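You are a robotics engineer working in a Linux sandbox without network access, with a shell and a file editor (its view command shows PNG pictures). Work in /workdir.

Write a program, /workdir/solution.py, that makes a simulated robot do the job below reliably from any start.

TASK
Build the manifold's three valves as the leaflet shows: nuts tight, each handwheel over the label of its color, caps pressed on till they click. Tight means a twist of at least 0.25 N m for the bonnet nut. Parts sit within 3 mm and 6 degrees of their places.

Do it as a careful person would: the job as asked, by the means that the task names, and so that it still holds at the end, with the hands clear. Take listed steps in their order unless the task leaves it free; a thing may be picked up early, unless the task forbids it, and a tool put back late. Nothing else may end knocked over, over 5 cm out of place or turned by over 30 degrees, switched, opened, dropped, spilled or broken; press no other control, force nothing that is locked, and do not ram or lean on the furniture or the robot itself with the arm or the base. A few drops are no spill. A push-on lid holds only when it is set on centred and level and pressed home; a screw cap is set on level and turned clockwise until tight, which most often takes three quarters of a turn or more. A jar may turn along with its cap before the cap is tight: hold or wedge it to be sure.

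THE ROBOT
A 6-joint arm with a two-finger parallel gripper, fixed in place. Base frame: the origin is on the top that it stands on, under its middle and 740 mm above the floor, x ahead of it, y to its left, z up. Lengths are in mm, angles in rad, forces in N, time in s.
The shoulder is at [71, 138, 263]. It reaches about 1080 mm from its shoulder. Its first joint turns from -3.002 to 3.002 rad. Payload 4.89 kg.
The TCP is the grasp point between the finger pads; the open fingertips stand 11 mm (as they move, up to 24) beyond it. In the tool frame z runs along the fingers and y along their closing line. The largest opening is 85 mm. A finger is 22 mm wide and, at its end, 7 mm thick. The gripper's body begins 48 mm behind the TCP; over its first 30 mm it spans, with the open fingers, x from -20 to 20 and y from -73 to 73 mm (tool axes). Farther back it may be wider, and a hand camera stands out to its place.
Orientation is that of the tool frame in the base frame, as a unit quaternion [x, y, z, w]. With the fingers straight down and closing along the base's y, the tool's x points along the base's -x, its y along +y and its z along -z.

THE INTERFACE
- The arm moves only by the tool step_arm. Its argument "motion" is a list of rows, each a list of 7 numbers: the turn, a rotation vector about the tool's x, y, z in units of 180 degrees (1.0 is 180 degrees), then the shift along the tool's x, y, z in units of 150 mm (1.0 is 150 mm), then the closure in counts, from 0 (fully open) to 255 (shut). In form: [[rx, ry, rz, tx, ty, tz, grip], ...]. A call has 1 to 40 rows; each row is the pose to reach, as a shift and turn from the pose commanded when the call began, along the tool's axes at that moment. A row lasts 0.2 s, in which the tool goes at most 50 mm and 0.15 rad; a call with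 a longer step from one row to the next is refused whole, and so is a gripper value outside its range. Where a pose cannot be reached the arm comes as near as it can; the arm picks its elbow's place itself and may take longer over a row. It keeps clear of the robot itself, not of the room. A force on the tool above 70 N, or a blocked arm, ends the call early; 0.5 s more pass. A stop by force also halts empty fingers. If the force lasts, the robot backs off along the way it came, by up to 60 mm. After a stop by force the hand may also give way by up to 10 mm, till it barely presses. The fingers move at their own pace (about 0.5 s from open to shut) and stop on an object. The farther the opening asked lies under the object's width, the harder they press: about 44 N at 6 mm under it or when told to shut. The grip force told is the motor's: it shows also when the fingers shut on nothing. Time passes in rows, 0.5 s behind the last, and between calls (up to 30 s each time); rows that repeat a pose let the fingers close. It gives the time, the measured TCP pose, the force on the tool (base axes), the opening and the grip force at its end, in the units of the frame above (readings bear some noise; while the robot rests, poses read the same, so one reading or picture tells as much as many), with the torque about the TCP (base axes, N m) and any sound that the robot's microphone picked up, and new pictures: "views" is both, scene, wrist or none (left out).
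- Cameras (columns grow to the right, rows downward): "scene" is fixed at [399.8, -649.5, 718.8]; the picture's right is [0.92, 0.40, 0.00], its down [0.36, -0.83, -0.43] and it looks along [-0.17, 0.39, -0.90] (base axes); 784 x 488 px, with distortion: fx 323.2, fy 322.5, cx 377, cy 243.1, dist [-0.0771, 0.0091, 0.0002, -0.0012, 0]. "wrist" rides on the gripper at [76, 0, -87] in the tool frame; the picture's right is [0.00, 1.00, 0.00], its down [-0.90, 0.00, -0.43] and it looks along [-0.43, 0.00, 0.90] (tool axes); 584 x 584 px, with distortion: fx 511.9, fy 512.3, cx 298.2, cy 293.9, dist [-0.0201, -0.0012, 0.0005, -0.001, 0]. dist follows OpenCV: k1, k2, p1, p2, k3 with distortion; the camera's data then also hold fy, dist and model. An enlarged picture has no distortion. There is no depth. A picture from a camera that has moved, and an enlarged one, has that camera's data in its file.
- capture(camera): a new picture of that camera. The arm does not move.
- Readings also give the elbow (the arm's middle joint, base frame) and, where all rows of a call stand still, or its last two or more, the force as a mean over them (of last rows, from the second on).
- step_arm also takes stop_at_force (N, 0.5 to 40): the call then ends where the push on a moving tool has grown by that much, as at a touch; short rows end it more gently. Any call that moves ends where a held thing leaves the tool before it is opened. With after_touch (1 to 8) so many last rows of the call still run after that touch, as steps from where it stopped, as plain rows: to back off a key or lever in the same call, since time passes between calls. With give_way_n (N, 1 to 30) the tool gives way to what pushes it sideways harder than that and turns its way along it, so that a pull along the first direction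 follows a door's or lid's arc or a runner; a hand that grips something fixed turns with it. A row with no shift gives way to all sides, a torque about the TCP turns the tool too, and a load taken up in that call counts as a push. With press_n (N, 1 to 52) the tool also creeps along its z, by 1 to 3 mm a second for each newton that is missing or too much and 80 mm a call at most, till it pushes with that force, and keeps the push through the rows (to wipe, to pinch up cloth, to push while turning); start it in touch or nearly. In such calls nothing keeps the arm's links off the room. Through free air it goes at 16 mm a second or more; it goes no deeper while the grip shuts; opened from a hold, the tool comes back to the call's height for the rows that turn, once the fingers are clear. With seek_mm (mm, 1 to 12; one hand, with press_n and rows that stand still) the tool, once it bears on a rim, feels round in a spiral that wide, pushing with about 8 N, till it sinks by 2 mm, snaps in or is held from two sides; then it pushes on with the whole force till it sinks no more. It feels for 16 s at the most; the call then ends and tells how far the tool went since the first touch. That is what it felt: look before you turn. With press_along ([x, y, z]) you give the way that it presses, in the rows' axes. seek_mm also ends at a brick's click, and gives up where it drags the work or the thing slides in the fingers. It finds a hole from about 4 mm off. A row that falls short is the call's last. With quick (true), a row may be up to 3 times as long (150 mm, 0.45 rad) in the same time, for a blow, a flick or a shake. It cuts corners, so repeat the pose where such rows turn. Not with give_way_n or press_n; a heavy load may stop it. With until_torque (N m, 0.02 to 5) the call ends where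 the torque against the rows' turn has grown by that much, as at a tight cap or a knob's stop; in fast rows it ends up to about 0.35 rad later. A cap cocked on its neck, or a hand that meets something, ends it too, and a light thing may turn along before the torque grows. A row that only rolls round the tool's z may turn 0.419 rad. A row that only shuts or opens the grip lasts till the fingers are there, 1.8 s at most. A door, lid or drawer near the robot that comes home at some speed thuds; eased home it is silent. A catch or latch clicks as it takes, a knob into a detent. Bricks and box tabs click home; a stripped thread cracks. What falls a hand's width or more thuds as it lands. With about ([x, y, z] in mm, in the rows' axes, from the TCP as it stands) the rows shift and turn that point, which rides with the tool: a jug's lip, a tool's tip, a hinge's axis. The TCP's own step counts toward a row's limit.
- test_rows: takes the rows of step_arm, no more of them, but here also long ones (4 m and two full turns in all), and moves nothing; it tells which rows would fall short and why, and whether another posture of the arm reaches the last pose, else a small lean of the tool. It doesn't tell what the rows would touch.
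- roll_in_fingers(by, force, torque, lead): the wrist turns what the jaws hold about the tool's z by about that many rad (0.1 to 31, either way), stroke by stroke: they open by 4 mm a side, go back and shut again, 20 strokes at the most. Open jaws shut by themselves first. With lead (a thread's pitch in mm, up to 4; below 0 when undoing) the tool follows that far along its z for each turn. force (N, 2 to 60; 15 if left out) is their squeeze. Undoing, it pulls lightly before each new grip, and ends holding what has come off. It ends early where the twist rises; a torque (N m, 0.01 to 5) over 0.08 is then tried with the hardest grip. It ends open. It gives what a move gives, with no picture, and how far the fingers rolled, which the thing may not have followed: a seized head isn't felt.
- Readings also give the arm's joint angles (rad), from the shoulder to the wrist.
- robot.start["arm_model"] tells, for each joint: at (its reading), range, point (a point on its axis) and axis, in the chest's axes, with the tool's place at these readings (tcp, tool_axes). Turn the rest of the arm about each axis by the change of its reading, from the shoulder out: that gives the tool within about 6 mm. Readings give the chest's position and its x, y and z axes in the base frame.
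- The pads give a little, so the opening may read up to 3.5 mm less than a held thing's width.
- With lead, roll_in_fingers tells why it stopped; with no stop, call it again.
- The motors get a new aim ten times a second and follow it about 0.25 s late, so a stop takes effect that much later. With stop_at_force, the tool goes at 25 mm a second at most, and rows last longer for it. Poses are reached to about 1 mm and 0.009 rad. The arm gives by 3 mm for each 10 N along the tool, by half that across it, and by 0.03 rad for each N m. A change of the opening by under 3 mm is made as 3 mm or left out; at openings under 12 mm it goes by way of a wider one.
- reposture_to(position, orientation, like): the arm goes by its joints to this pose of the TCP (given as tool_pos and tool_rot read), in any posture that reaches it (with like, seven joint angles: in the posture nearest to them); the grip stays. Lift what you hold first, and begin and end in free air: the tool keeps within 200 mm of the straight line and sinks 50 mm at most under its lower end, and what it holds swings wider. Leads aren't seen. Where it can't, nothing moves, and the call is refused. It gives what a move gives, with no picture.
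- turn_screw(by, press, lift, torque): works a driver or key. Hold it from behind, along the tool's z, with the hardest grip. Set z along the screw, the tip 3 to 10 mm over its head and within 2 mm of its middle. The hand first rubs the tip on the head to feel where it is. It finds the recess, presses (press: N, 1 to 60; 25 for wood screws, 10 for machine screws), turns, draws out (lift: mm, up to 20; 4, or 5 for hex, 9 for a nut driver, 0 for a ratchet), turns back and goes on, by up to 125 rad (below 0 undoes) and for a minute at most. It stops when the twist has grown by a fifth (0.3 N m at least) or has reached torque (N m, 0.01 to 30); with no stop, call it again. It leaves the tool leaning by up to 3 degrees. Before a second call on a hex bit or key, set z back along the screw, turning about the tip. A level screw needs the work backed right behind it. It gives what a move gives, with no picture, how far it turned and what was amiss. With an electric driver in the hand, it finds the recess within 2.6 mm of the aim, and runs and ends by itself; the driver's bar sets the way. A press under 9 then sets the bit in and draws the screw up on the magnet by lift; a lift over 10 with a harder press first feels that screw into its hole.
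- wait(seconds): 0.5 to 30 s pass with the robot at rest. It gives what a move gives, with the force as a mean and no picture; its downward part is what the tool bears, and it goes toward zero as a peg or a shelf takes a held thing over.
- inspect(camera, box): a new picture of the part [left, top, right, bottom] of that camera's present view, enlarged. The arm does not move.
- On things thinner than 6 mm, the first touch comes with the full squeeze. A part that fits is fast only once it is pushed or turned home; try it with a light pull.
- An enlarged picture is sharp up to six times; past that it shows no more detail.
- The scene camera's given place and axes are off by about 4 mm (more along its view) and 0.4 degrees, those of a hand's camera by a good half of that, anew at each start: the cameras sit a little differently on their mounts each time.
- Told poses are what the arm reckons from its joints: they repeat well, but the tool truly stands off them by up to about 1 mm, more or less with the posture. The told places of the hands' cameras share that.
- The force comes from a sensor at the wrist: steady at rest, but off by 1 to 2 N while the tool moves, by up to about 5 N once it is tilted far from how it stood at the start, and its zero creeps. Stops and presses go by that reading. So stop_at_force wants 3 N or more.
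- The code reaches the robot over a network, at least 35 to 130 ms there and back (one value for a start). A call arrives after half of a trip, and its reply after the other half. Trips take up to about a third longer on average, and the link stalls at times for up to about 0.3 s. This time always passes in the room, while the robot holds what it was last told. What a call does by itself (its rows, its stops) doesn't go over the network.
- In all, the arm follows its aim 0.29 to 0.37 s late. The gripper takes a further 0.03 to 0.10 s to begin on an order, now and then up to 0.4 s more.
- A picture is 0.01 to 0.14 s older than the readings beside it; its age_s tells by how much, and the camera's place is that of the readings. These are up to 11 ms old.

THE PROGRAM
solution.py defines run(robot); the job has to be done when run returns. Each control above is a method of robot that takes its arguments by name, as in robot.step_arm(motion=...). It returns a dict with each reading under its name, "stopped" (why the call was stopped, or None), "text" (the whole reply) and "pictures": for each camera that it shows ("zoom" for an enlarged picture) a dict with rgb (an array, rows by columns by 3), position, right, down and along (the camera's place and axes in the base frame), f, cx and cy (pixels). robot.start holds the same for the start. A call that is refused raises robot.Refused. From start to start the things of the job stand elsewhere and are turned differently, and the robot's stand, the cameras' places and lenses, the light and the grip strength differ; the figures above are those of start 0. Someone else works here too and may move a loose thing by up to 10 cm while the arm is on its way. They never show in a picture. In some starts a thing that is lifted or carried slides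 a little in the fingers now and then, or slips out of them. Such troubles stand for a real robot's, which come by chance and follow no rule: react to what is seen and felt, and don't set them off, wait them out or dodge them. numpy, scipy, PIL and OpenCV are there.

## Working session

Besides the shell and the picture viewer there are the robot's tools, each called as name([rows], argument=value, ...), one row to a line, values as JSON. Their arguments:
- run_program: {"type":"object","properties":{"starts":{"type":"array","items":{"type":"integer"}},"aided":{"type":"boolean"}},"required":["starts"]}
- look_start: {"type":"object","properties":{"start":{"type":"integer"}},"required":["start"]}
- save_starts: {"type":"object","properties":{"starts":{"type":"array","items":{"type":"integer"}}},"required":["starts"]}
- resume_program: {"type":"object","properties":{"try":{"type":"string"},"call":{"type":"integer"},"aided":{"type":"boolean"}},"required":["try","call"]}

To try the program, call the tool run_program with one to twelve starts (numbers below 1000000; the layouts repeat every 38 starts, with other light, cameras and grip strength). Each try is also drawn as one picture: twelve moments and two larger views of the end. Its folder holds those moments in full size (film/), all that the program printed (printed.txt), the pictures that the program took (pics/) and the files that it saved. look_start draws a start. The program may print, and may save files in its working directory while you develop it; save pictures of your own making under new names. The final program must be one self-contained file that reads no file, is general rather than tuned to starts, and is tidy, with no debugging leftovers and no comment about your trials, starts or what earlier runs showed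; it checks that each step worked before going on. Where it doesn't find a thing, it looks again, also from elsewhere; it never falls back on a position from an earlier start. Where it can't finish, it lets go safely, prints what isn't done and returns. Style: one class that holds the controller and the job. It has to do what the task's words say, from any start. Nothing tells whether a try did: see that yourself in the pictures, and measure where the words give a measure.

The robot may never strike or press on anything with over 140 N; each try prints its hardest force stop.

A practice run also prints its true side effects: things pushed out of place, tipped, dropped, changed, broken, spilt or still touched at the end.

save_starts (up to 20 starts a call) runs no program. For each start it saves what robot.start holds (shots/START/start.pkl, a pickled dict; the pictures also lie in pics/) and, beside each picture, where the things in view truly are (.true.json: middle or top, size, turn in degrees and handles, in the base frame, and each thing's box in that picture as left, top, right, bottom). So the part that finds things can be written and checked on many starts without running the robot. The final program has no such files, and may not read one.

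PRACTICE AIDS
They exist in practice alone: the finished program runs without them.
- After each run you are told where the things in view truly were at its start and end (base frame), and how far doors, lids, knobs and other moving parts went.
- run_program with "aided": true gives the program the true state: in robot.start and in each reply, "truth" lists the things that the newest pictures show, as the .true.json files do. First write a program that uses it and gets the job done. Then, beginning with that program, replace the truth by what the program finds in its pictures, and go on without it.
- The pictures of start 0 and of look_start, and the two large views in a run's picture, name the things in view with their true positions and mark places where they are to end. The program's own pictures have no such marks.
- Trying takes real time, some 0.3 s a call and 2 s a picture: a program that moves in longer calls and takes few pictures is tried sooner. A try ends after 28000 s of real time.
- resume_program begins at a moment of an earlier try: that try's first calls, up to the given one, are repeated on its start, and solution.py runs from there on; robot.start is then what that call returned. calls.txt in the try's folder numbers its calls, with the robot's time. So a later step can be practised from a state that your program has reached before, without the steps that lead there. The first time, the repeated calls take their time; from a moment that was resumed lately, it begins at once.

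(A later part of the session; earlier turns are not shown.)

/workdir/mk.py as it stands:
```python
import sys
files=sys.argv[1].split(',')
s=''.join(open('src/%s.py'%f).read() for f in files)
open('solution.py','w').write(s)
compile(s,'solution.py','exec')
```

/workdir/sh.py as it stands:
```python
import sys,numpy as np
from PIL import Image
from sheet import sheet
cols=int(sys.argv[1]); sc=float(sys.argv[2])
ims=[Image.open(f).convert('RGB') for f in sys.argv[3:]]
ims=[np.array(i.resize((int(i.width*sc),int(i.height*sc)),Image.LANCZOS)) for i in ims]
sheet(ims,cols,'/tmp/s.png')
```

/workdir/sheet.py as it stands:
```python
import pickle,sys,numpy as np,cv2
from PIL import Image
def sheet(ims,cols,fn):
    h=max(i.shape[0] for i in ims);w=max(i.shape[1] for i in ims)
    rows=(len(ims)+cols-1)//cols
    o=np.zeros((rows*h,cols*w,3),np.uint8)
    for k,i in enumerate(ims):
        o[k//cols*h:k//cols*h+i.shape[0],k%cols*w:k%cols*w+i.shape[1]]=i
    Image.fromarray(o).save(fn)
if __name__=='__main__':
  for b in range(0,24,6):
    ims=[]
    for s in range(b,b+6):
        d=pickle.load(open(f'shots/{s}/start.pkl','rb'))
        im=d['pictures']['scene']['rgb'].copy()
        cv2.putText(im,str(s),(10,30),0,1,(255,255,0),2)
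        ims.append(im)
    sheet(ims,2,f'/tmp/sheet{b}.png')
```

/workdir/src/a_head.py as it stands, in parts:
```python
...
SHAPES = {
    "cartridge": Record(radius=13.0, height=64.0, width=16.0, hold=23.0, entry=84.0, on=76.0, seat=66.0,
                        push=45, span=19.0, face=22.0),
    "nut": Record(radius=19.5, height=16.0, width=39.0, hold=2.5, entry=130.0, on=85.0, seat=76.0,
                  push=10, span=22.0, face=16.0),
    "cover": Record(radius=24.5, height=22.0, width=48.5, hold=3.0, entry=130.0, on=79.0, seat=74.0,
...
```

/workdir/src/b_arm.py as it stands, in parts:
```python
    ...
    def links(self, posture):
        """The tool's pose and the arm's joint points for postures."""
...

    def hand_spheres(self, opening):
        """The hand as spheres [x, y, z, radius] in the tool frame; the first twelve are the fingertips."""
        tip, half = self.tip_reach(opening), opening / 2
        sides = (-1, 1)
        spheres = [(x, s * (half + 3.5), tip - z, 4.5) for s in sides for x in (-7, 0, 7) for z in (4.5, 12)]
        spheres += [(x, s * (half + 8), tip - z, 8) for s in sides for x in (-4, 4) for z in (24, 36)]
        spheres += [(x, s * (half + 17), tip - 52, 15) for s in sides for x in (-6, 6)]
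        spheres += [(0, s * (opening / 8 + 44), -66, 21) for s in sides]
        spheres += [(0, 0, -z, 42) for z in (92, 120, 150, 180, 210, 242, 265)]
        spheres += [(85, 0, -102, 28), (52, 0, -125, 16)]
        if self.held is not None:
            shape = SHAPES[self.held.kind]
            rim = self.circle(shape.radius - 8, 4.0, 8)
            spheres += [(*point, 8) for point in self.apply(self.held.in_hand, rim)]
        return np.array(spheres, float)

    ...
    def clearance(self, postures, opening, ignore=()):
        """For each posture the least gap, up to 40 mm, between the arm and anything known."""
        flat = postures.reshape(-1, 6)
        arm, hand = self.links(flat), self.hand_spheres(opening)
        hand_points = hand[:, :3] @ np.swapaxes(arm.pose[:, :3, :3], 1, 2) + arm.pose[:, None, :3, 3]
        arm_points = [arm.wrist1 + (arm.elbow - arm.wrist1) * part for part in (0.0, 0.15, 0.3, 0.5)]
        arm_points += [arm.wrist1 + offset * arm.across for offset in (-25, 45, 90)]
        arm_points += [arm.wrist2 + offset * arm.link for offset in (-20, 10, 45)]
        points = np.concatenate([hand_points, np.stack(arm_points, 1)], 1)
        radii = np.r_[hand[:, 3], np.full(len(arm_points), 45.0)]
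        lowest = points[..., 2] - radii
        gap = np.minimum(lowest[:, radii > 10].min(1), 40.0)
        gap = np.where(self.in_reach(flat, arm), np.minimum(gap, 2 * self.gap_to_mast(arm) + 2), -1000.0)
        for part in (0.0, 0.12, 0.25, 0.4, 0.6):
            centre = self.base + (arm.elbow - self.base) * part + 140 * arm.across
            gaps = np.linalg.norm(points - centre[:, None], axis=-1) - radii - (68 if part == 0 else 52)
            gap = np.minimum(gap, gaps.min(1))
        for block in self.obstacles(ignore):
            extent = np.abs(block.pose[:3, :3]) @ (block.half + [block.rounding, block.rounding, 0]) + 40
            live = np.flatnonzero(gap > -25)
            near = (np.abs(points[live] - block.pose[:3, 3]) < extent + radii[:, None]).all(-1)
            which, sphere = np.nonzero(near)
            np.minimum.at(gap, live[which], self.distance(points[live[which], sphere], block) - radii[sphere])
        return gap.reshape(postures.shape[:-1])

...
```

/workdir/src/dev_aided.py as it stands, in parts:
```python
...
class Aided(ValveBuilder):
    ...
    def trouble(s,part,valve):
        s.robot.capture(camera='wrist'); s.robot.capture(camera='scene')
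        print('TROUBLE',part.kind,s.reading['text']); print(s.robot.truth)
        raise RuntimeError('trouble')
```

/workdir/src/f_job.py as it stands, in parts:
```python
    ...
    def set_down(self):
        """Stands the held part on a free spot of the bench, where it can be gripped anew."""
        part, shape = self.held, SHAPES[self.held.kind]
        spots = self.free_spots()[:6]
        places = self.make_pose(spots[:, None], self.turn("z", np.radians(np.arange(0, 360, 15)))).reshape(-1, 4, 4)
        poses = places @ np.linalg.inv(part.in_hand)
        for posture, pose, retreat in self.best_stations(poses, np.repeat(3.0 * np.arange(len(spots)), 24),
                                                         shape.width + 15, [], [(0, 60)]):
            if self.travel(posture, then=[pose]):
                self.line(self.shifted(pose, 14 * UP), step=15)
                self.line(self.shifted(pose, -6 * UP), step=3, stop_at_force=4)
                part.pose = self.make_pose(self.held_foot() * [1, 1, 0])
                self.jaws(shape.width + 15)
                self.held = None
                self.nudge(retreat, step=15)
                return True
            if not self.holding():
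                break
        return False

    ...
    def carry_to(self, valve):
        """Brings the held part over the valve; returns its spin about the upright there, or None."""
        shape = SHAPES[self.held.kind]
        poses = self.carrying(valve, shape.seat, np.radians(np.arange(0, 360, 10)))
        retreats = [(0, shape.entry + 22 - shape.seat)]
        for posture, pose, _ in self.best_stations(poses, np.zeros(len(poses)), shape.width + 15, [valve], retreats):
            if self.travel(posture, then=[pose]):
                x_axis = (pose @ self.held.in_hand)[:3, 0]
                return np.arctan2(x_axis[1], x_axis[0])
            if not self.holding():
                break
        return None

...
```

View /workdir/start0/pics/000_scene.png

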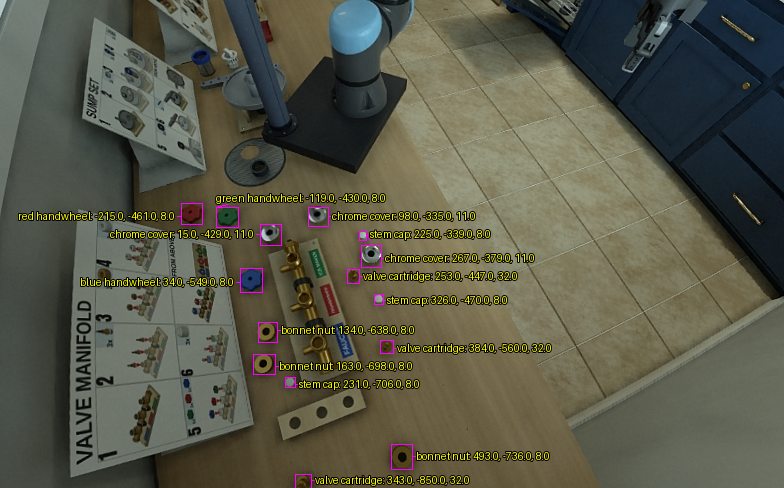

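run_program(starts=[0,1,2,13], aided=true)

```text
start 0: the program ran to its end; ended at 83 s after 61 calls; force stops 0; side effects: valve cartridge1 is still touched; picture: runs/016_start0/film.png
truly, at the start (base frame, mm): valve cartridge middle [253.0, -447.0, 32.0], turned -147.0 degrees; chrome cover middle [267.0, -379.0, 11.0], turned 128.0 degrees; blue handwheel middle [34.0, -549.0, 8.0], turned 62.0 degrees; valve cartridge middle [384.0, -560.0, 32.0], turned 162.0 degrees; chrome cover middle [98.0, -335.0, 11.0], turned 54.0 degrees; red handwheel middle [-215.0, -461.0, 8.0], turned 0.0 degrees; valve cartridge middle [343.0, -850.0, 32.0], turned -133.0 degrees; chrome cover middle [15.0, -429.0, 11.0], turned 177.0 degrees; green handwheel middle [-119.0, -430.0, 8.0], turned -164.0 degrees; bonnet nut middle [493.0, -736.0, 8.0], turned 69.0 degrees; stem cap middle [326.0, -470.0, 8.0], turned -157.0 degrees; bonnet nut middle [163.0, -698.0, 8.0], turned 126.0 degrees; stem cap middle [225.0, -339.0, 8.0], turned -180.0 degrees; bonnet nut middle [134.0, -638.0, 8.0], turned 111.0 degrees; stem cap middle [231.0, -706.0, 8.0], turned -10.0 degrees
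truly, at the end (base frame, mm): valve cartridge middle [253.0, -447.0, 32.0], turned -147.0 degrees; chrome cover middle [267.0, -379.0, 11.0], turned 128.0 degrees; blue handwheel middle [34.0, -549.0, 8.0], turned 62.0 degrees; valve cartridge middle [384.0, -560.0, 107.0], turned 162.0 degrees; red handwheel middle [-215.0, -461.0, 8.0], turned 0.0 degrees; valve cartridge middle [343.0, -850.0, 32.0], turned -133.0 degrees; green handwheel middle [-119.0, -430.0, 8.0], turned -164.0 degrees; bonnet nut middle [493.0, -736.0, 8.0], turned 69.0 degrees; bonnet nut middle [163.0, -698.0, 8.0], turned 126.0 degrees; bonnet nut middle [134.0, -638.0, 8.0], turned 111.0 degrees; stem cap middle [231.0, -706.0, 8.0], turned -10.0 degrees; cartridge holder middle [318.0, -728.0, 9.0], turned 135.0 degrees; leaflet middle [-11.0, -721.0, 133.0], turned 134.0 degrees
parts 15
TROUBLE cartridge time_s: 82.5
tool_pos: [384.2, -560.1, 121.6]
tool_rot: [0.537, 0.843, 0.002, -0.003]
force: [-0.1, 0.1, -0.7]
moment: [-0.02, -0.02, 0.0]
width: 15.9
finger_force: 43.6
joint angles: [-1.255, 0.586, 0.0, 1.684, 2.264, 1.573, -0.12]
elbow: [140.0, -221.0, 617.0]
joints allow a turn about the tool's z of: [3.142, -2.793]
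chest position: [0.1, 0.1, 263.1]
chest axes: [[1.0, 0.0, 0.0], [0.0, 1.0, 0.0], [0.0, 0.0, 1.0]]
[{'name': 'valve cartridge', 'centre': [253.0, -447.0, 32.0], 'size': [26.0, 26.0, 64.0], 'yaw': -147.0, 'tilt': 0, 'foot_top_z': [0.0, 64.0]}, {'name': 'chrome cover', 'centre': [267.0, -379.0, 11.0], 'size': [49.0, 49.0, 22.0], 'yaw': 128.0, 'tilt': 0, 'foot_top_z': [0.0, 22.0]}, {'name': 'blue handwheel', 'centre': [34.0, -549.0, 8.0], 'size': [53.0, 53.0, 16.0], 'yaw': 62.0, 'tilt': 0, 'foot_top_z': [0.0, 16.0]}, {'name': 'valve cartridge', 'centre': [384.0, -560.0, 107.0], 'size': [26.0, 26.0, 64.0], 'yaw': 162.0, 'tilt': 1, 'foot_top_z': [75.0, 139.0]}, {'name': 'red handwheel', 'centre': [-215.0, -461.0, 8.0], 'size': [53.0, 53.0, 16.0], 'yaw': 0.0, 'tilt': 0, 'foot_top_z': [0.0, 16.0]}, {'name': 'valve cartridge', 'centre': [343.0, -850.0, 32.0], 'size': [26.0, 26.0, 64.0], 'yaw': -133.0, 'tilt': 0, 'foot_top_z': [0.0, 64.0]}, {'name': 'green handwheel', 'centre': [-119.0, -430.0, 8.0], 'size': [53.0, 53.0, 16.0], 'yaw': -164.0, 'tilt': 0, 'foot_top_z': [0.0, 16.0]}, {'name': 'bonnet nut', 'centre': [493.0, -736.0, 8.0], 'size': [39.0, 39.0, 16.0], 'yaw': 69.0, 'tilt': 0, 'foot_top_z': [0.0, 16.0]}, {'name': 'bonnet nut', 'centre': [163.0, -698.0, 8.0], 'size': [39.0, 39.0, 16.0], 'yaw': 126.0, 'tilt': 0, 'foot_top_z': [0.0, 16.0]}, {'name': 'bonnet nut', 'centre': [134.0, -638.0, 8.0], 'size': [39.0, 39.0, 16.0], 'yaw': 111.0, 'tilt': 0, 'foot_top_z': [0.0, 16.0]}, {'name': 'stem cap', 'centre': [231.0, -706.0, 8.0], 'size': [18.0, 18.0, 16.0], 'yaw': -10.0, 'tilt': 0, 'foot_top_z': [0.0, 16.0]}, {'name': 'cartridge holder', 'centre': [318.0, -728.0, 9.0], 'size': [44.0, 170.0, 18.0], 'yaw': 135.0, 'tilt': 0, 'foot_top_z': [0.0, 18.0]}, {'name': 'leaflet', 'centre':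 [-11.0, -721.0, 133.0], 'size': [420.0, 193.0, 265.0], 'yaw': 134.0, 'tilt': 0, 'foot_top_z': [0.0, 265.0]}]
FAILED trouble

start 1: the program ran to its end; ended at 78 s after 59 calls; force stops 0; side effects: valve cartridge1 is still touched; picture: runs/016_start1/film.png
truly, at the start (base frame, mm): valve cartridge middle [392.0, -895.0, 32.0], turned 63.0 degrees; chrome cover middle [325.0, -357.0, 11.0], turned 128.0 degrees; blue handwheel middle [64.0, -414.0, 8.0], turned 44.0 degrees; valve cartridge middle [376.0, -759.0, 32.0], turned 48.0 degrees; chrome cover middle [26.0, -528.0, 11.0], turned -147.0 degrees; red handwheel middle [-239.0, -526.0, 8.0], turned -105.0 degrees; valve cartridge middle [459.0, -508.0, 32.0], turned 153.0 degrees; chrome cover middle [7.0, -349.0, 11.0], turned 62.0 degrees; green handwheel middle [163.0, -270.0, 8.0], turned -137.0 degrees; bonnet nut middle [119.0, -641.0, 8.0], turned -33.0 degrees; stem cap middle [177.0, -675.0, 8.0], turned -177.0 degrees; bonnet nut middle [490.0, -728.0, 8.0], turned -38.0 degrees; stem cap middle [262.0, -407.0, 8.0], turned 150.0 degrees; bonnet nut middle [499.0, -830.0, 8.0], turned 20.0 degrees; stem cap middle [235.0, -459.0, 8.0], turned 177.0 degrees
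truly, at the end (base frame, mm): valve cartridge middle [392.0, -895.0, 32.0], turned 63.0 degrees; blue handwheel middle [64.0, -414.0, 8.0], turned 44.0 degrees; valve cartridge middle [376.0, -759.0, 107.0], turned 48.0 degrees; chrome cover middle [26.0, -528.0, 11.0], turned -147.0 degrees; red handwheel middle [-239.0, -526.0, 8.0], turned -105.0 degrees; chrome cover middle [7.0, -349.0, 11.0], turned 62.0 degrees; green handwheel middle [163.0, -270.0, 8.0], turned -137.0 degrees; bonnet nut middle [119.0, -641.0, 8.0], turned -33.0 degrees; stem cap middle [177.0, -675.0, 8.0], turned -177.0 degrees; bonnet nut middle [490.0, -728.0, 8.0], turned -38.0 degrees; stem cap middle [262.0, -407.0, 8.0], turned 150.0 degrees; bonnet nut middle [499.0, -830.0, 8.0], turned 20.0 degrees; stem cap middle [235.0, -459.0, 8.0], turned 177.0 degrees; cartridge holder middle [318.0, -728.0, 9.0], turned 135.0 degrees; leaflet middle [18.0, -743.0, 133.0], turned 135.0 degrees
e_s: 78.3
tool_pos: [376.0, -758.8, 121.7]
tool_rot: [0.382, 0.924, 0.002, 0.0]
force: [0.0, 0.0, 0.0]
moment: [0.01, 0.0, -0.01]
width: 16.1
finger_force: 28.8
joint angles: [-1.34, 0.955, 0.0, 0.993, 1.946, 1.569, -0.557]
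elbow: [146.0, -335.9, 509.0]
joints allow a turn about the tool's z of: [3.491, -2.443]
chest position: [0.0, -0.1, 263.0]
chest axes: [[1.0, 0.0, 0.0], [0.0, 1.0, 0.0], [0.0, 0.0, 1.0]]
[{'name': 'valve cartridge', 'centre': [392.0, -895.0, 32.0], 'size': [26.0, 26.0, 64.0], 'yaw': 63.0, 'tilt': 0, 'foot_top_z': [0.0, 64.0]}, {'name': 'blue handwheel', 'centre': [64.0, -414.0, 8.0], 'size': [53.0, 53.0, 16.0], 'yaw': 44.0, 'tilt': 0, 'foot_top_z': [0.0, 16.0]}, {'name': 'valve cartridge', 'centre': [376.0, -759.0, 107.0], 'size': [26.0, 26.0, 64.0], 'yaw': 48.0, 'tilt': 0, 'foot_top_z': [75.0, 139.0]}, {'name': 'chrome cover', 'centre': [26.0, -528.0, 11.0], 'size': [49.0, 49.0, 22.0], 'yaw': -147.0, 'tilt': 0, 'foot_top_z': [0.0, 22.0]}, {'name': 'red handwheel', 'centre': [-239.0, -526.0, 8.0], 'size': [53.0, 53.0, 16.0], 'yaw': -105.0, 'tilt': 0, 'foot_top_z': [0.0, 16.0]}, {'name': 'chrome cover', 'centre': [7.0, -349.0, 11.0], 'size': [49.0, 49.0, 22.0], 'yaw': 62.0, 'tilt': 0, 'foot_top_z': [0.0, 22.0]}, {'name': 'green handwheel', 'centre': [163.0, -270.0, 8.0], 'size': [53.0, 53.0, 16.0], 'yaw': -137.0, 'tilt': 0, 'foot_top_z': [0.0, 16.0]}, {'name': 'bonnet nut', 'centre': [119.0, -641.0, 8.0], 'size': [39.0, 39.0, 16.0], 'yaw': -33.0, 'tilt': 0, 'foot_top_z': [0.0, 16.0]}, {'name': 'stem cap', 'centre': [177.0, -675.0, 8.0], 'size': [18.0, 18.0, 16.0], 'yaw': -177.0, 'tilt': 0, 'foot_top_z': [0.0, 16.0]}, {'name': 'bonnet nut', 'centre': [490.0, -728.0, 8.0], 'size': [39.0, 39.0, 16.0], 'yaw': -38.0, 'tilt': 0, 'foot_top_z': [0.0, 16.0]}, {'name': 'stem cap', 'centre': [262.0, -407.0, 8.0], 'size': [18.0, 18.0, 16.0], 'yaw': 150.0, 'tilt': 0, 'foot_top_z': [0.0, 16.0]}, {'name': 'bonnet nut', 'centre': [499.0, -830.0, 8.0], 'size': [39.0, 39.0, 16.0], 'yaw':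 20.0, 'tilt': 0, 'foot_top_z': [0.0, 16.0]}, {'name': 'stem cap', 'centre': [235.0, -459.0, 8.0], 'size': [18.0, 18.0, 16.0], 'yaw': 177.0, 'tilt': 0, 'foot_top_z': [0.0, 16.0]}, {'name': 'cartridge holder', 'centre': [318.0, -728.0, 9.0], 'size': [44.0, 170.0, 18.0], 'yaw': 135.0, 'tilt': 0, 'foot_top_z': [0.0, 18.0]}, {'name': 'leaflet', 'centre': [18.0, -743.0, 133.0], 'size': [420.0, 193.0, 265.0], 'yaw': 135.0, 'tilt': 0, 'foot_top_z': [0.0, 265.0]}]
FAILED trouble

start 2: the program ran to its end; ended at 75 s after 59 calls; force stops 0; side effects: valve cartridge2 is still touched; picture: runs/016_start2/film.png
truly, at the start (base frame, mm): valve cartridge middle [374.0, -566.0, 32.0], turned -66.0 degrees; chrome cover middle [198.0, -385.0, 11.0], turned -101.0 degrees; blue handwheel middle [235.0, -494.0, 8.0], turned -108.0 degrees; valve cartridge middle [307.0, -518.0, 32.0], turned 120.0 degrees; chrome cover middle [33.0, -626.0, 11.0], turned 48.0 degrees; red handwheel middle [84.0, -335.0, 8.0], turned 83.0 degrees; valve cartridge middle [206.0, -785.0, 32.0], turned -77.0 degrees; chrome cover middle [-252.0, -597.0, 11.0], turned -102.0 degrees; green handwheel middle [108.0, -701.0, 8.0], turned -36.0 degrees; bonnet nut middle [396.0, -834.0, 8.0], turned -38.0 degrees; stem cap middle [490.0, -593.0, 8.0], turned -30.0 degrees; bonnet nut middle [335.0, -899.0, 8.0], turned -121.0 degrees; stem cap middle [183.0, -725.0, 8.0], turned -173.0 degrees; stem cap middle [291.0, -405.0, 8.0], turned 64.0 degrees
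truly, at the end (base frame, mm): valve cartridge middle [374.0, -566.0, 32.0], turned -66.0 degrees; chrome cover middle [198.0, -385.0, 11.0], turned -101.0 degrees; blue handwheel middle [235.0, -494.0, 8.0], turned -108.0 degrees; valve cartridge middle [307.0, -518.0, 32.0], turned 120.0 degrees; chrome cover middle [33.0, -626.0, 11.0], turned 48.0 degrees; red handwheel middle [84.0, -335.0, 8.0], turned 83.0 degrees; valve cartridge middle [206.0, -785.0, 107.0], turned -77.0 degrees; chrome cover middle [-252.0, -597.0, 11.0], turned -102.0 degrees; bonnet nut middle [396.0, -834.0, 8.0], turned -38.0 degrees; stem cap middle [490.0, -593.0, 8.0], turned -30.0 degrees; bonnet nut middle [335.0, -899.0, 8.0], turned -121.0 degrees; stem cap middle [183.0, -725.0, 8.0], turned -173.0 degrees; stem cap middle [291.0, -405.0, 8.0], turned 64.0 degrees; cartridge holder middle [318.0, -799.0, 9.0], turned 135.0 degrees; leaflet middle [-5.0, -798.0, 133.0], turned 135.0 degrees
_pos: [206.2, -784.8, 122.2]
tool_rot: [0.173, 0.985, 0.002, -0.001]
force: [0.2, 0.2, -0.1]
moment: [-0.03, 0.03, -0.01]
width: 15.7
finger_force: 31.0
joint angles: [-1.555, 0.895, 0.0, 1.107, 1.998, 1.571, -1.208]
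elbow: [71.9, -331.9, 529.0]
joints allow a turn about the tool's z of: [4.189, -1.745]
chest position: [0.0, 0.0, 263.0]
chest axes: [[1.0, 0.0, 0.0], [0.0, 1.0, 0.0], [0.0, 0.0, 1.0]]
[{'name': 'valve cartridge', 'centre': [374.0, -566.0, 32.0], 'size': [26.0, 26.0, 64.0], 'yaw': -66.0, 'tilt': 0, 'foot_top_z': [0.0, 64.0]}, {'name': 'chrome cover', 'centre': [198.0, -385.0, 11.0], 'size': [49.0, 49.0, 22.0], 'yaw': -101.0, 'tilt': 0, 'foot_top_z': [0.0, 22.0]}, {'name': 'blue handwheel', 'centre': [235.0, -494.0, 8.0], 'size': [53.0, 53.0, 16.0], 'yaw': -108.0, 'tilt': 0, 'foot_top_z': [0.0, 16.0]}, {'name': 'valve cartridge', 'centre': [307.0, -518.0, 32.0], 'size': [26.0, 26.0, 64.0], 'yaw': 120.0, 'tilt': 0, 'foot_top_z': [0.0, 64.0]}, {'name': 'chrome cover', 'centre': [33.0, -626.0, 11.0], 'size': [49.0, 49.0, 22.0], 'yaw': 48.0, 'tilt': 0, 'foot_top_z': [0.0, 22.0]}, {'name': 'red handwheel', 'centre': [84.0, -335.0, 8.0], 'size': [53.0, 53.0, 16.0], 'yaw': 83.0, 'tilt': 0, 'foot_top_z': [0.0, 16.0]}, {'name': 'valve cartridge', 'centre': [206.0, -785.0, 107.0], 'size': [26.0, 26.0, 64.0], 'yaw': -77.0, 'tilt': 0, 'foot_top_z': [75.0, 139.0]}, {'name': 'chrome cover', 'centre': [-252.0, -597.0, 11.0], 'size': [49.0, 49.0, 22.0], 'yaw': -102.0, 'tilt': 0, 'foot_top_z': [0.0, 22.0]}, {'name': 'bonnet nut', 'centre': [396.0, -834.0, 8.0], 'size': [39.0, 39.0, 16.0], 'yaw': -38.0, 'tilt': 0, 'foot_top_z': [0.0, 16.0]}, {'name': 'stem cap', 'centre': [490.0, -593.0, 8.0], 'size': [18.0, 18.0, 16.0], 'yaw': -30.0, 'tilt': 0, 'foot_top_z': [0.0, 16.0]}, {'name': 'bonnet nut', 'centre': [335.0, -899.0, 8.0], 'size': [39.0, 39.0, 16.0], 'yaw': -121.0, 'tilt': 0, 'foot_top_z': [0.0, 16.0]}, {'name': 'stem cap', 'centre': [183.0, -725.0, 8.0], 'size': [18.0, 18.0, 16.0], 'yaw':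 -173.0, 'tilt': 0, 'foot_top_z': [0.0, 16.0]}, {'name': 'stem cap', 'centre': [291.0, -405.0, 8.0], 'size': [18.0, 18.0, 16.0], 'yaw': 64.0, 'tilt': 0, 'foot_top_z': [0.0, 16.0]}, {'name': 'cartridge holder', 'centre': [318.0, -799.0, 9.0], 'size': [44.0, 170.0, 18.0], 'yaw': 135.0, 'tilt': 0, 'foot_top_z': [0.0, 18.0]}, {'name': 'leaflet', 'centre': [-5.0, -798.0, 133.0], 'size': [420.0, 193.0, 265.0], 'yaw': 135.0, 'tilt': 0, 'foot_top_z': [0.0, 265.0]}]
FAILED trouble

start 13: the program ran to its end; ended at 75 s after 59 calls; force stops 0; side effects: valve cartridge0 is still touched; picture: runs/016_start13/film.png
truly, at the start (base frame, mm): valve cartridge middle [265.0, -544.0, 32.0], turned 88.0 degrees; chrome cover middle [371.0, -603.0, 11.0], turned -110.0 degrees; blue handwheel middle [-223.0, -582.0, 8.0], turned 66.0 degrees; valve cartridge middle [263.0, -931.0, 32.0], turned 78.0 degrees; chrome cover middle [-27.0, -390.0, 11.0], turned -46.0 degrees; red handwheel middle [86.0, -662.0, 8.0], turned 19.0 degrees; valve cartridge middle [403.0, -472.0, 32.0], turned 92.0 degrees; chrome cover middle [-30.0, -510.0, 11.0], turned -114.0 degrees; green handwheel middle [154.0, -381.0, 8.0], turned -2.0 degrees; bonnet nut middle [368.0, -888.0, 8.0], turned -116.0 degrees; stem cap middle [451.0, -514.0, 8.0], turned -3.0 degrees; bonnet nut middle [184.0, -784.0, 8.0], turned -164.0 degrees; stem cap middle [9.0, -598.0, 8.0], turned -58.0 degrees; bonnet nut middle [449.0, -774.0, 8.0], turned 69.0 degrees; stem cap middle [455.0, -632.0, 8.0], turned -117.0 degrees
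truly, at the end (base frame, mm): valve cartridge middle [265.0, -544.0, 107.0], turned 88.0 degrees; chrome cover middle [371.0, -603.0, 11.0], turned -110.0 degrees; blue handwheel middle [-223.0, -582.0, 8.0], turned 66.0 degrees; valve cartridge middle [263.0, -931.0, 32.0], turned 78.0 degrees; chrome cover middle [-27.0, -390.0, 11.0], turned -46.0 degrees; red handwheel middle [86.0, -662.0, 8.0], turned 19.0 degrees; valve cartridge middle [403.0, -472.0, 32.0], turned 92.0 degrees; chrome cover middle [-30.0, -510.0, 11.0], turned -114.0 degrees; bonnet nut middle [368.0, -888.0, 8.0], turned -116.0 degrees; stem cap middle [451.0, -514.0, 8.0], turned -3.0 degrees; bonnet nut middle [184.0, -784.0, 8.0], turned -164.0 degrees; stem cap middle [9.0, -598.0, 8.0], turned -58.0 degrees; bonnet nut middle [449.0, -774.0, 8.0], turned 69.0 degrees; stem cap middle [455.0, -632.0, 8.0], turned -117.0 degrees; cartridge holder middle [318.0, -799.0, 9.0], turned 135.0 degrees; leaflet middle [4.0, -809.0, 133.0], turned 135.0 degrees
6.0
finger_force: 44.0
joint angles: [-1.443, 0.464, 0.0, 1.902, 2.37, 1.569, -0.216]
elbow: [90.8, -188.0, 643.0]
joints allow a turn about the tool's z of: [3.142, -2.793]
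chest position: [0.0, -0.1, 262.8]
chest axes: [[1.0, 0.0, 0.0], [0.0, 1.0, 0.0], [0.0, 0.0, 1.0]]
[{'name': 'valve cartridge', 'centre': [265.0, -544.0, 107.0], 'size': [26.0, 26.0, 64.0], 'yaw': 88.0, 'tilt': 0, 'foot_top_z': [75.0, 139.0]}, {'name': 'chrome cover', 'centre': [371.0, -603.0, 11.0], 'size': [49.0, 49.0, 22.0], 'yaw': -110.0, 'tilt': 0, 'foot_top_z': [0.0, 22.0]}, {'name': 'blue handwheel', 'centre': [-223.0, -582.0, 8.0], 'size': [53.0, 53.0, 16.0], 'yaw': 66.0, 'tilt': 0, 'foot_top_z': [0.0, 16.0]}, {'name': 'valve cartridge', 'centre': [263.0, -931.0, 32.0], 'size': [26.0, 26.0, 64.0], 'yaw': 78.0, 'tilt': 0, 'foot_top_z': [0.0, 64.0]}, {'name': 'chrome cover', 'centre': [-27.0, -390.0, 11.0], 'size': [49.0, 49.0, 22.0], 'yaw': -46.0, 'tilt': 0, 'foot_top_z': [0.0, 22.0]}, {'name': 'red handwheel', 'centre': [86.0, -662.0, 8.0], 'size': [53.0, 53.0, 16.0], 'yaw': 19.0, 'tilt': 0, 'foot_top_z': [0.0, 16.0]}, {'name': 'valve cartridge', 'centre': [403.0, -472.0, 32.0], 'size': [26.0, 26.0, 64.0], 'yaw': 92.0, 'tilt': 0, 'foot_top_z': [0.0, 64.0]}, {'name': 'chrome cover', 'centre': [-30.0, -510.0, 11.0], 'size': [49.0, 49.0, 22.0], 'yaw': -114.0, 'tilt': 0, 'foot_top_z': [0.0, 22.0]}, {'name': 'bonnet nut', 'centre': [368.0, -888.0, 8.0], 'size': [39.0, 39.0, 16.0], 'yaw': -116.0, 'tilt': 0, 'foot_top_z': [0.0, 16.0]}, {'name': 'stem cap', 'centre': [451.0, -514.0, 8.0], 'size': [18.0, 18.0, 16.0], 'yaw': -3.0, 'tilt': 0, 'foot_top_z': [0.0, 16.0]}, {'name': 'bonnet nut', 'centre': [184.0, -784.0, 8.0], 'size': [39.0, 39.0, 16.0], 'yaw': -164.0, 'tilt': 0, 'foot_top_z': [0.0, 16.0]}, {'name': 'stem cap', 'centre': [9.0, -598.0, 8.0], 'size': [18.0, 18.0, 16.0], 'yaw': -58.0, 'tilt': 0, 'foot_top_z': [0.0, 16.0]}, {'name': 'bonnet nut', 'centre': [449.0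, -774.0, 8.0], 'size': [39.0, 39.0, 16.0], 'yaw': 69.0, 'tilt': 0, 'foot_top_z': [0.0, 16.0]}, {'name': 'stem cap', 'centre': [455.0, -632.0, 8.0], 'size': [18.0, 18.0, 16.0], 'yaw': -117.0, 'tilt': 0, 'foot_top_z': [0.0, 16.0]}, {'name': 'cartridge holder', 'centre': [318.0, -799.0, 9.0], 'size': [44.0, 170.0, 18.0], 'yaw': 135.0, 'tilt': 0, 'foot_top_z': [0.0, 18.0]}, {'name': 'leaflet', 'centre': [4.0, -809.0, 133.0], 'size': [420.0, 193.0, 265.0], 'yaw': 135.0, 'tilt': 0, 'foot_top_z': [0.0, 265.0]}]
FAILED trouble
```

```bash
cd /workdir && sed -i "s/print('TROUBLE',part.kind,s.reading\['text'\]); print(s.robot.truth)/print('TROUBLE',part.kind)/" src/dev_aided.py; tail -22 runs/016_start13/log.txt | cut -c1-260; grep -h calibration runs/016*/log.txt | cut -c1-420
```

```text
42 test_rows {'motion': 3}  every row is in reach
43 step_arm {'motion': 8} 52.9 [125.7, -556.2, 120.4] [0.0, 0.0, 0.2] [-0.02, -0.01, -0.01] 85.1 0.0 
44 step_arm {'motion': 2} 53.9 [125.1, -556.9, 120.2] [0.5, 0.2, 0.0] [-0.04, 0.07, -0.01] 85.1 0.1 
45 inspect {'camera': 'wrist', 'box': [204, 250, 397, 443]}  3.02 times; it has an f, cx and cy of its own
46 test_rows {'motion': 13}  every row is in reach
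47 step_arm {'motion': 18} 58.5 [125.4, -557.1, 119.5] [0.3, 0.5, 0.0] [-0.08, 0.06, 0.0] 85.1 0.1 
48 step_arm {'motion': 8} 60.9 [125.5, -556.6, 120.3] [0.0, 0.5, -0.1] [-0.08, -0.01, -0.01] 85.1 0.0 
49 step_arm {'motion': 2} 62.1 [125.4, -556.7, 120.3] [0.2, 0.2, 0.3] [-0.04, 0.02, -0.01] 85.1 0.0 
50 inspect {'camera': 'wrist', 'box': [204, 250, 397, 443]}  3.02 times; it has an f, cx and cy of its own
# calibration [3.04, 1.36, -3.67, -1.88, -0.06, -0.27, -0.2, 2.71, 5.51, 2.6, 5.41, 2.46, 5.48] [0.18, -0.08, -0.72, -0.4, 0.75, -1.12, 0.48, -1.85, -0.17, -0.11, -0.59, 0.19, -0.16, 0.9, -0.23, -0.15, 0.84, 0.15, 0.13, -0.12, 0.16, 0.13, -0.12, 0.19]
# pick cartridge [265.0, -544.0, 0.0]
# station [-1.44, 465.5, 101.16, 0.0, 0.0, -0.22] 0.0 [0.0, 0.0, 75.0]
51 test_rows {'motion': 6}  every row is in reach
52 step_arm {'motion': 17, 'views': 'wrist'} 67.2 [264.7, -543.4, 121.2] [-0.2, 0.2, 0.2] [-0.06, -0.03, 0.0] 31.4 0.1 
# hover cartridge [0.572, 0.82, -0.003, -0.001]
53 inspect {'camera': 'wrist', 'box': [176, 149, 413, 385]}  2.46 times; it has an f, cx and cy of its own
54 step_arm {'motion': 2} 68.4 [264.6, -543.8, 110.7] [0.2, 0.2, 0.3] [-0.05, 0.04, 0.01] 31.4 0.1 
55 step_arm {'motion': 13, 'stop_at_force': 6} 71.7 [265.4, -544.2, 47.0] [0.5, 0.5, 0.4] [-0.09, 0.08, 0.01] 31.4 0.0 
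56 step_arm {'motion': 2} 73.0 [265.4, -544.2, 47.0] [0.3, 0.7, 0.6] [-0.09, 0.05, 0.01] 16.0 43.5 
57 step_arm {'motion': 7} 75.0 [265.7, -544.2, 121.7] [0.1, 0.6, -0.6] [-0.1, 0.03, -0.02] 16.0 44.0 
58 capture {'camera': 'wrist'}  taken
59 capture {'camera': 'scene'}  taken
# calibration [-0.59, 4.71, 0.07, 6.57, 1.03, 0.5, -0.13, 1.54, 2.25, 1.34, 2.08, 1.22, 1.89] [0.73, -0.45, -7.09, -0.25, -0.46, -6.87, -0.09, 0.27, 1.14, -1.25, 0.36, 0.05, 1.03, 0.68, 0.1, 1.04, 0.58, 0.83, -0.61, -0.38, 0.59, -0.61, -0.42, 0.92]
# calibration [-0.56, -1.43, -2.09, -1.34, -1.18, -0.46, 0.02, -0.56, -1.68, -0.53, -1.81, -0.73, -1.92] [-0.31, -0.09, -1.08, -0.11, 0.88, -1.14, -0.77, 0.27, -0.07, -0.54, 1.62, -0.07, 0.31, -0.23, 0.22, 0.31, -0.24, 0.38, 0.53, -1.05, 0.17, 0.53, -1.0, -0.19]
# calibration [3.04, 1.36, -3.67, -1.88, -0.06, -0.27, -0.2, 2.71, 5.51, 2.6, 5.41, 2.46, 5.48] [0.18, -0.08, -0.72, -0.4, 0.75, -1.12, 0.48, -1.85, -0.17, -0.11, -0.59, 0.19, -0.16, 0.9, -0.23, -0.15, 0.84, 0.15, 0.13, -0.12, 0.16, 0.13, -0.12, 0.19]
# calibration [0.06, -1.44, -0.62, -2.44, 0.86, 0.39, 0.03, -0.75, 2.8, -0.74, 2.76, -0.71, 3.0] [0.63, 0.75, -0.65, -0.26, 0.2, -1.13, 0.96, 0.45, -0.06, 0.01, -0.13, -0.11, -0.01, -0.77, 0.16, -0.01, -0.77, 0.19, -0.62, 0.09, -0.02, -0.62, 0.08, -0.11]
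```

```bash
cd /workdir && python3 - <<'E'
s=open('src/b_arm.py').read()
s=s.replace("def hand_spheres(self, opening):","def hand_spheres(self, opening, ignore=()):")
s=s.replace("""        if self.held is not None:
            shape = SHAPES[self.held.kind]
            rim""","""        if self.held is not None and not any(self.held is other for other in ignore):
            shape = SHAPES[self.held.kind]
            rim""")
s=s.replace("arm, hand = self.links(flat), self.hand_spheres(opening)","arm, hand = self.links(flat), self.hand_spheres(opening, ignore)")
open('src/b_arm.py','w').write(s)
s=open('src/f_job.py').read()
s=s.replace("shape.width + 15, [valve], retreats)","shape.width + 15, [valve, self.held], retreats)")
s=s.replace("shape.width + 15, [], [(0, 60)])","shape.width + 15, [part], [(0, 60)])")
open('src/f_job.py','w').write(s)
E
python3 mk.py a_head,b_arm,c_cam,d_fit,f_job,dev,dev_aided,r_aided; ls runs/016_start0/pics | grep png; python3 sh.py 3 0.8 $(ls runs/016_start0/pics/*zoom.png | sed -n '1p;3p;5p')
```

```text
000_scene.png
000_wrist.png
003_wrist.png
006_wrist.png
008_wrist.png
010_wrist.png
013_wrist.png
015_wrist.png
018_wrist.png
023_zoom.png
029_zoom.png
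034_zoom.png
040_zoom.png
045_zoom.png
051_zoom.png
056_zoom.png
062_zoom.png
066_wrist.png
067_zoom.png
073_wrist.png
074_scene.png
```

run_program(starts=[1,2,13], aided=true)

```text
start 1: the program ran to its end; ended at 226 s after 146 calls; force stops 0; side effects: none; picture: runs/017_start1/film.png
truly, at the start (base frame, mm): valve cartridge middle [392.0, -895.0, 32.0], turned 63.0 degrees; chrome cover middle [325.0, -357.0, 11.0], turned 128.0 degrees; blue handwheel middle [64.0, -414.0, 8.0], turned 44.0 degrees; valve cartridge middle [376.0, -759.0, 32.0], turned 48.0 degrees; chrome cover middle [26.0, -528.0, 11.0], turned -147.0 degrees; red handwheel middle [-239.0, -526.0, 8.0], turned -105.0 degrees; valve cartridge middle [459.0, -508.0, 32.0], turned 153.0 degrees; chrome cover middle [7.0, -349.0, 11.0], turned 62.0 degrees; green handwheel middle [163.0, -270.0, 8.0], turned -137.0 degrees; bonnet nut middle [119.0, -641.0, 8.0], turned -33.0 degrees; stem cap middle [177.0, -675.0, 8.0], turned -177.0 degrees; bonnet nut middle [490.0, -728.0, 8.0], turned -38.0 degrees; stem cap middle [262.0, -407.0, 8.0], turned 150.0 degrees; bonnet nut middle [499.0, -830.0, 8.0], turned 20.0 degrees; stem cap middle [235.0, -459.0, 8.0], turned 177.0 degrees
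truly, at the end (base frame, mm): chrome cover middle [325.0, -357.0, 11.0], turned 128.0 degrees; blue handwheel middle [64.0, -414.0, 8.0], turned 44.0 degrees; valve cartridge middle [262.0, -616.0, 98.0], turned 38.0 degrees; chrome cover middle [26.0, -528.0, 11.0], turned -147.0 degrees; red handwheel middle [-239.0, -526.0, 8.0], turned -105.0 degrees; valve cartridge middle [194.0, -548.0, 98.0], turned 123.0 degrees; chrome cover middle [7.0, -349.0, 11.0], turned 62.0 degrees; bonnet nut middle [139.0, -688.0, 10.0], turned 128.0 degrees; stem cap middle [177.0, -675.0, 8.0], turned -177.0 degrees; cartridge holder middle [318.0, -728.0, 9.0], turned 135.0 degrees; leaflet middle [17.0, -743.0, 133.0], turned 135.0 degrees
parts 15
MOVED nut [ 119. -641.    0.]
TROUBLE nut
FAILED trouble

start 2: the program ran to its end; ended at 920 s after 427 calls; force stops 0; side effects: none; picture: runs/017_start2/film.png
truly, at the start (base frame, mm): valve cartridge middle [374.0, -566.0, 32.0], turned -66.0 degrees; chrome cover middle [198.0, -385.0, 11.0], turned -101.0 degrees; blue handwheel middle [235.0, -494.0, 8.0], turned -108.0 degrees; valve cartridge middle [307.0, -518.0, 32.0], turned 120.0 degrees; chrome cover middle [33.0, -626.0, 11.0], turned 48.0 degrees; red handwheel middle [84.0, -335.0, 8.0], turned 83.0 degrees; valve cartridge middle [206.0, -785.0, 32.0], turned -77.0 degrees; chrome cover middle [-252.0, -597.0, 11.0], turned -102.0 degrees; green handwheel middle [108.0, -701.0, 8.0], turned -36.0 degrees; bonnet nut middle [396.0, -834.0, 8.0], turned -38.0 degrees; stem cap middle [490.0, -593.0, 8.0], turned -30.0 degrees; bonnet nut middle [335.0, -899.0, 8.0], turned -121.0 degrees; stem cap middle [183.0, -725.0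, 8.0], turned -173.0 degrees; stem cap middle [291.0, -405.0, 8.0], turned 64.0 degrees
truly, at the end (base frame, mm): chrome cover middle [194.0, -618.0, 85.0], turned -101.0 degrees; blue handwheel middle [262.0, -686.0, 114.0], turned -108.0 degrees; chrome cover middle [262.0, -686.0, 85.0], turned 67.0 degrees; red handwheel middle [194.0, -619.0, 114.0], turned 94.0 degrees; chrome cover middle [128.0, -552.0, 85.0], turned 139.0 degrees; green handwheel middle [127.0, -552.0, 114.0], turned -35.0 degrees; stem cap middle [127.0, -552.0, 130.0], turned -61.0 degrees; stem cap middle [262.0, -686.0, 130.0], turned -172.0 degrees; stem cap middle [195.0, -619.0, 130.0], turned 45.0 degrees; leaflet middle [-5.0, -798.0, 133.0], turned 135.0 degrees; cartridge holder middle [318.0, -799.0, 9.0], turned 135.0 degrees
parts 15

start 13: the program ran to its end; ended at 918 s after 425 calls; force stops 0; side effects: none; picture: runs/017_start13/film.png
truly, at the start (base frame, mm): valve cartridge middle [265.0, -544.0, 32.0], turned 88.0 degrees; chrome cover middle [371.0, -603.0, 11.0], turned -110.0 degrees; blue handwheel middle [-223.0, -582.0, 8.0], turned 66.0 degrees; valve cartridge middle [263.0, -931.0, 32.0], turned 78.0 degrees; chrome cover middle [-27.0, -390.0, 11.0], turned -46.0 degrees; red handwheel middle [86.0, -662.0, 8.0], turned 19.0 degrees; valve cartridge middle [403.0, -472.0, 32.0], turned 92.0 degrees; chrome cover middle [-30.0, -510.0, 11.0], turned -114.0 degrees; green handwheel middle [154.0, -381.0, 8.0], turned -2.0 degrees; bonnet nut middle [368.0, -888.0, 8.0], turned -116.0 degrees; stem cap middle [451.0, -514.0, 8.0], turned -3.0 degrees; bonnet nut middle [184.0, -784.0, 8.0], turned -164.0 degrees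; stem cap middle [9.0, -598.0, 8.0], turned -58.0 degrees; bonnet nut middle [449.0, -774.0, 8.0], turned 69.0 degrees; stem cap middle [455.0, -632.0, 8.0], turned -117.0 degrees
truly, at the end (base frame, mm): chrome cover middle [262.0, -686.0, 85.0], turned -131.0 degrees; blue handwheel middle [262.0, -686.0, 114.0], turned -48.0 degrees; chrome cover middle [127.0, -551.0, 85.0], turned -80.0 degrees; red handwheel middle [195.0, -619.0, 114.0], turned 19.0 degrees; chrome cover middle [195.0, -619.0, 85.0], turned -114.0 degrees; green handwheel middle [127.0, -552.0, 114.0], turned -12.0 degrees; stem cap middle [127.0, -552.0, 130.0], turned -34.0 degrees; stem cap middle [194.0, -619.0, 130.0], turned -38.0 degrees; stem cap middle [262.0, -686.0, 130.0], turned -137.0 degrees; leaflet middle [4.0, -809.0, 133.0], turned 135.0 degrees; cartridge holder middle [318.0, -799.0, 9.0], turned 135.0 degrees
parts 15
```

```bash
cd /workdir; tail -32 runs/017_start1/log.txt | cut -c1-230
```

```text
# hover nut [0.766, 0.643, -0.001, 0.001]
122 inspect {'camera': 'wrist', 'box': [180, 153, 417, 389]}  2.46 times; it has an f, cx and cy of its own
123 step_arm {'motion': 2} 189.8 [118.9, -641.0, 88.6] [-0.1, 0.2, 0.5] [-0.02, -0.01, 0.01] 54.5 0.1 
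124 step_arm {'motion': 13, 'stop_at_force': 6} 193.2 [118.9, -641.6, 25.1] [-0.3, 0.2, -0.1] [-0.03, -0.04, 0.02] 54.5 0.0 
125 step_arm {'motion': 2} 194.7 [119.0, -641.5, 25.0] [-0.2, 0.3, 0.4] [0.01, -0.05, 0.03] 38.9 29.0 
126 step_arm {'motion': 7} 197.1 [118.8, -641.4, 100.2] [-0.3, -0.3, -0.5] [0.04, -0.05, 0.0] 0.0 23.4 stopped in row 7: the held thing left the tool; the commanded pose is now the measured one
127 step_arm {'motion': 1} 198.4 [118.8, -641.4, 100.0] [-0.4, -0.2, -0.1] [0.03, -0.05, 0.0] 54.5 0.0 
128 step_arm {'motion': 1} 199.4 [118.8, -641.4, 100.0] [-0.3, 0.0, -0.4] [0.01, -0.04, 0.0] 54.5 0.1 
129 test_rows {'motion': 3}  every row is in reach
130 step_arm {'motion': 7, 'views': 'wrist'} 201.6 [101.6, -660.9, 317.6] [0.4, -0.6, 0.2] [0.07, 0.07, 0.02] 54.5 0.1 
# pick nut [119.0, -641.0, 0.0]
# station [-1.69, 529.52, 78.81, 0.0, 0.0, -1.08] 0.0 [0.0, 0.0, 75.0]
131 test_rows {'motion': 9}  every row is in reach
132 step_arm {'motion': 16, 'views': 'wrist'} 206.4 [118.9, -640.7, 99.9] [0.2, -0.3, 0.4] [0.06, 0.03, 0.02] 54.5 0.0 
# hover nut [0.299, 0.954, 0.001, 0.001]
133 inspect {'camera': 'wrist', 'box': [180, 153, 416, 389]}  2.47 times; it has an f, cx and cy of its own
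134 test_rows {'motion': 4}  every row is in reach
135 step_arm {'motion': 9, 'views': 'wrist'} 209.2 [145.9, -632.7, 318.8] [-1.2, 0.6, -0.2] [-0.08, -0.13, 0.09] 54.5 0.0 
# pick nut [92.0, -624.0, 0.0]
# station [-1.74, 510.2, 78.81, 0.0, 0.0, 0.18] 0.0 [0.0, 0.0, 75.0]
136 test_rows {'motion': 10}  every row is in reach
137 step_arm {'motion': 19, 'views': 'wrist'} 214.7 [91.4, -624.1, 98.8] [-0.1, -0.1, 0.2] [0.02, -0.02, 0.02] 54.5 0.0 
# hover nut [0.819, 0.574, -0.001, 0.0]
138 inspect {'camera': 'wrist', 'box': [182, 152, 419, 390]}  2.45 times; it has an f, cx and cy of its own
139 step_arm {'motion': 2} 215.9 [92.1, -624.1, 89.1] [0.3, -0.3, 0.2] [0.03, 0.05, 0.02] 54.5 0.1 
140 step_arm {'motion': 13, 'stop_at_force': 6} 219.2 [92.3, -624.1, 25.0] [-0.2, -0.1, 0.4] [0.01, -0.02, 0.01] 54.5 0.0 
141 step_arm {'motion': 2} 221.0 [92.4, -624.1, 25.1] [0.6, 0.1, 0.3] [0.02, 0.07, 0.02] 38.9 28.4 
142 step_arm {'motion': 7} 223.1 [92.5, -623.4, 99.8] [-0.4, 0.2, -0.9] [-0.03, -0.06, -0.01] 38.9 28.9 
143 test_rows {'motion': 6}  every row is in reach
144 step_arm {'motion': 9} 225.2 [253.6, -615.9, 190.5] [-0.2, -0.2, 0.3] [0.02, -0.04, 0.01] 0.0 16.9 heard: thud|stopped in row 7: the held thing left the tool; the commanded pose is now the measured one
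145 capture {'camera': 'wrist'}  taken
146 capture {'camera': 'scene'}  taken
```

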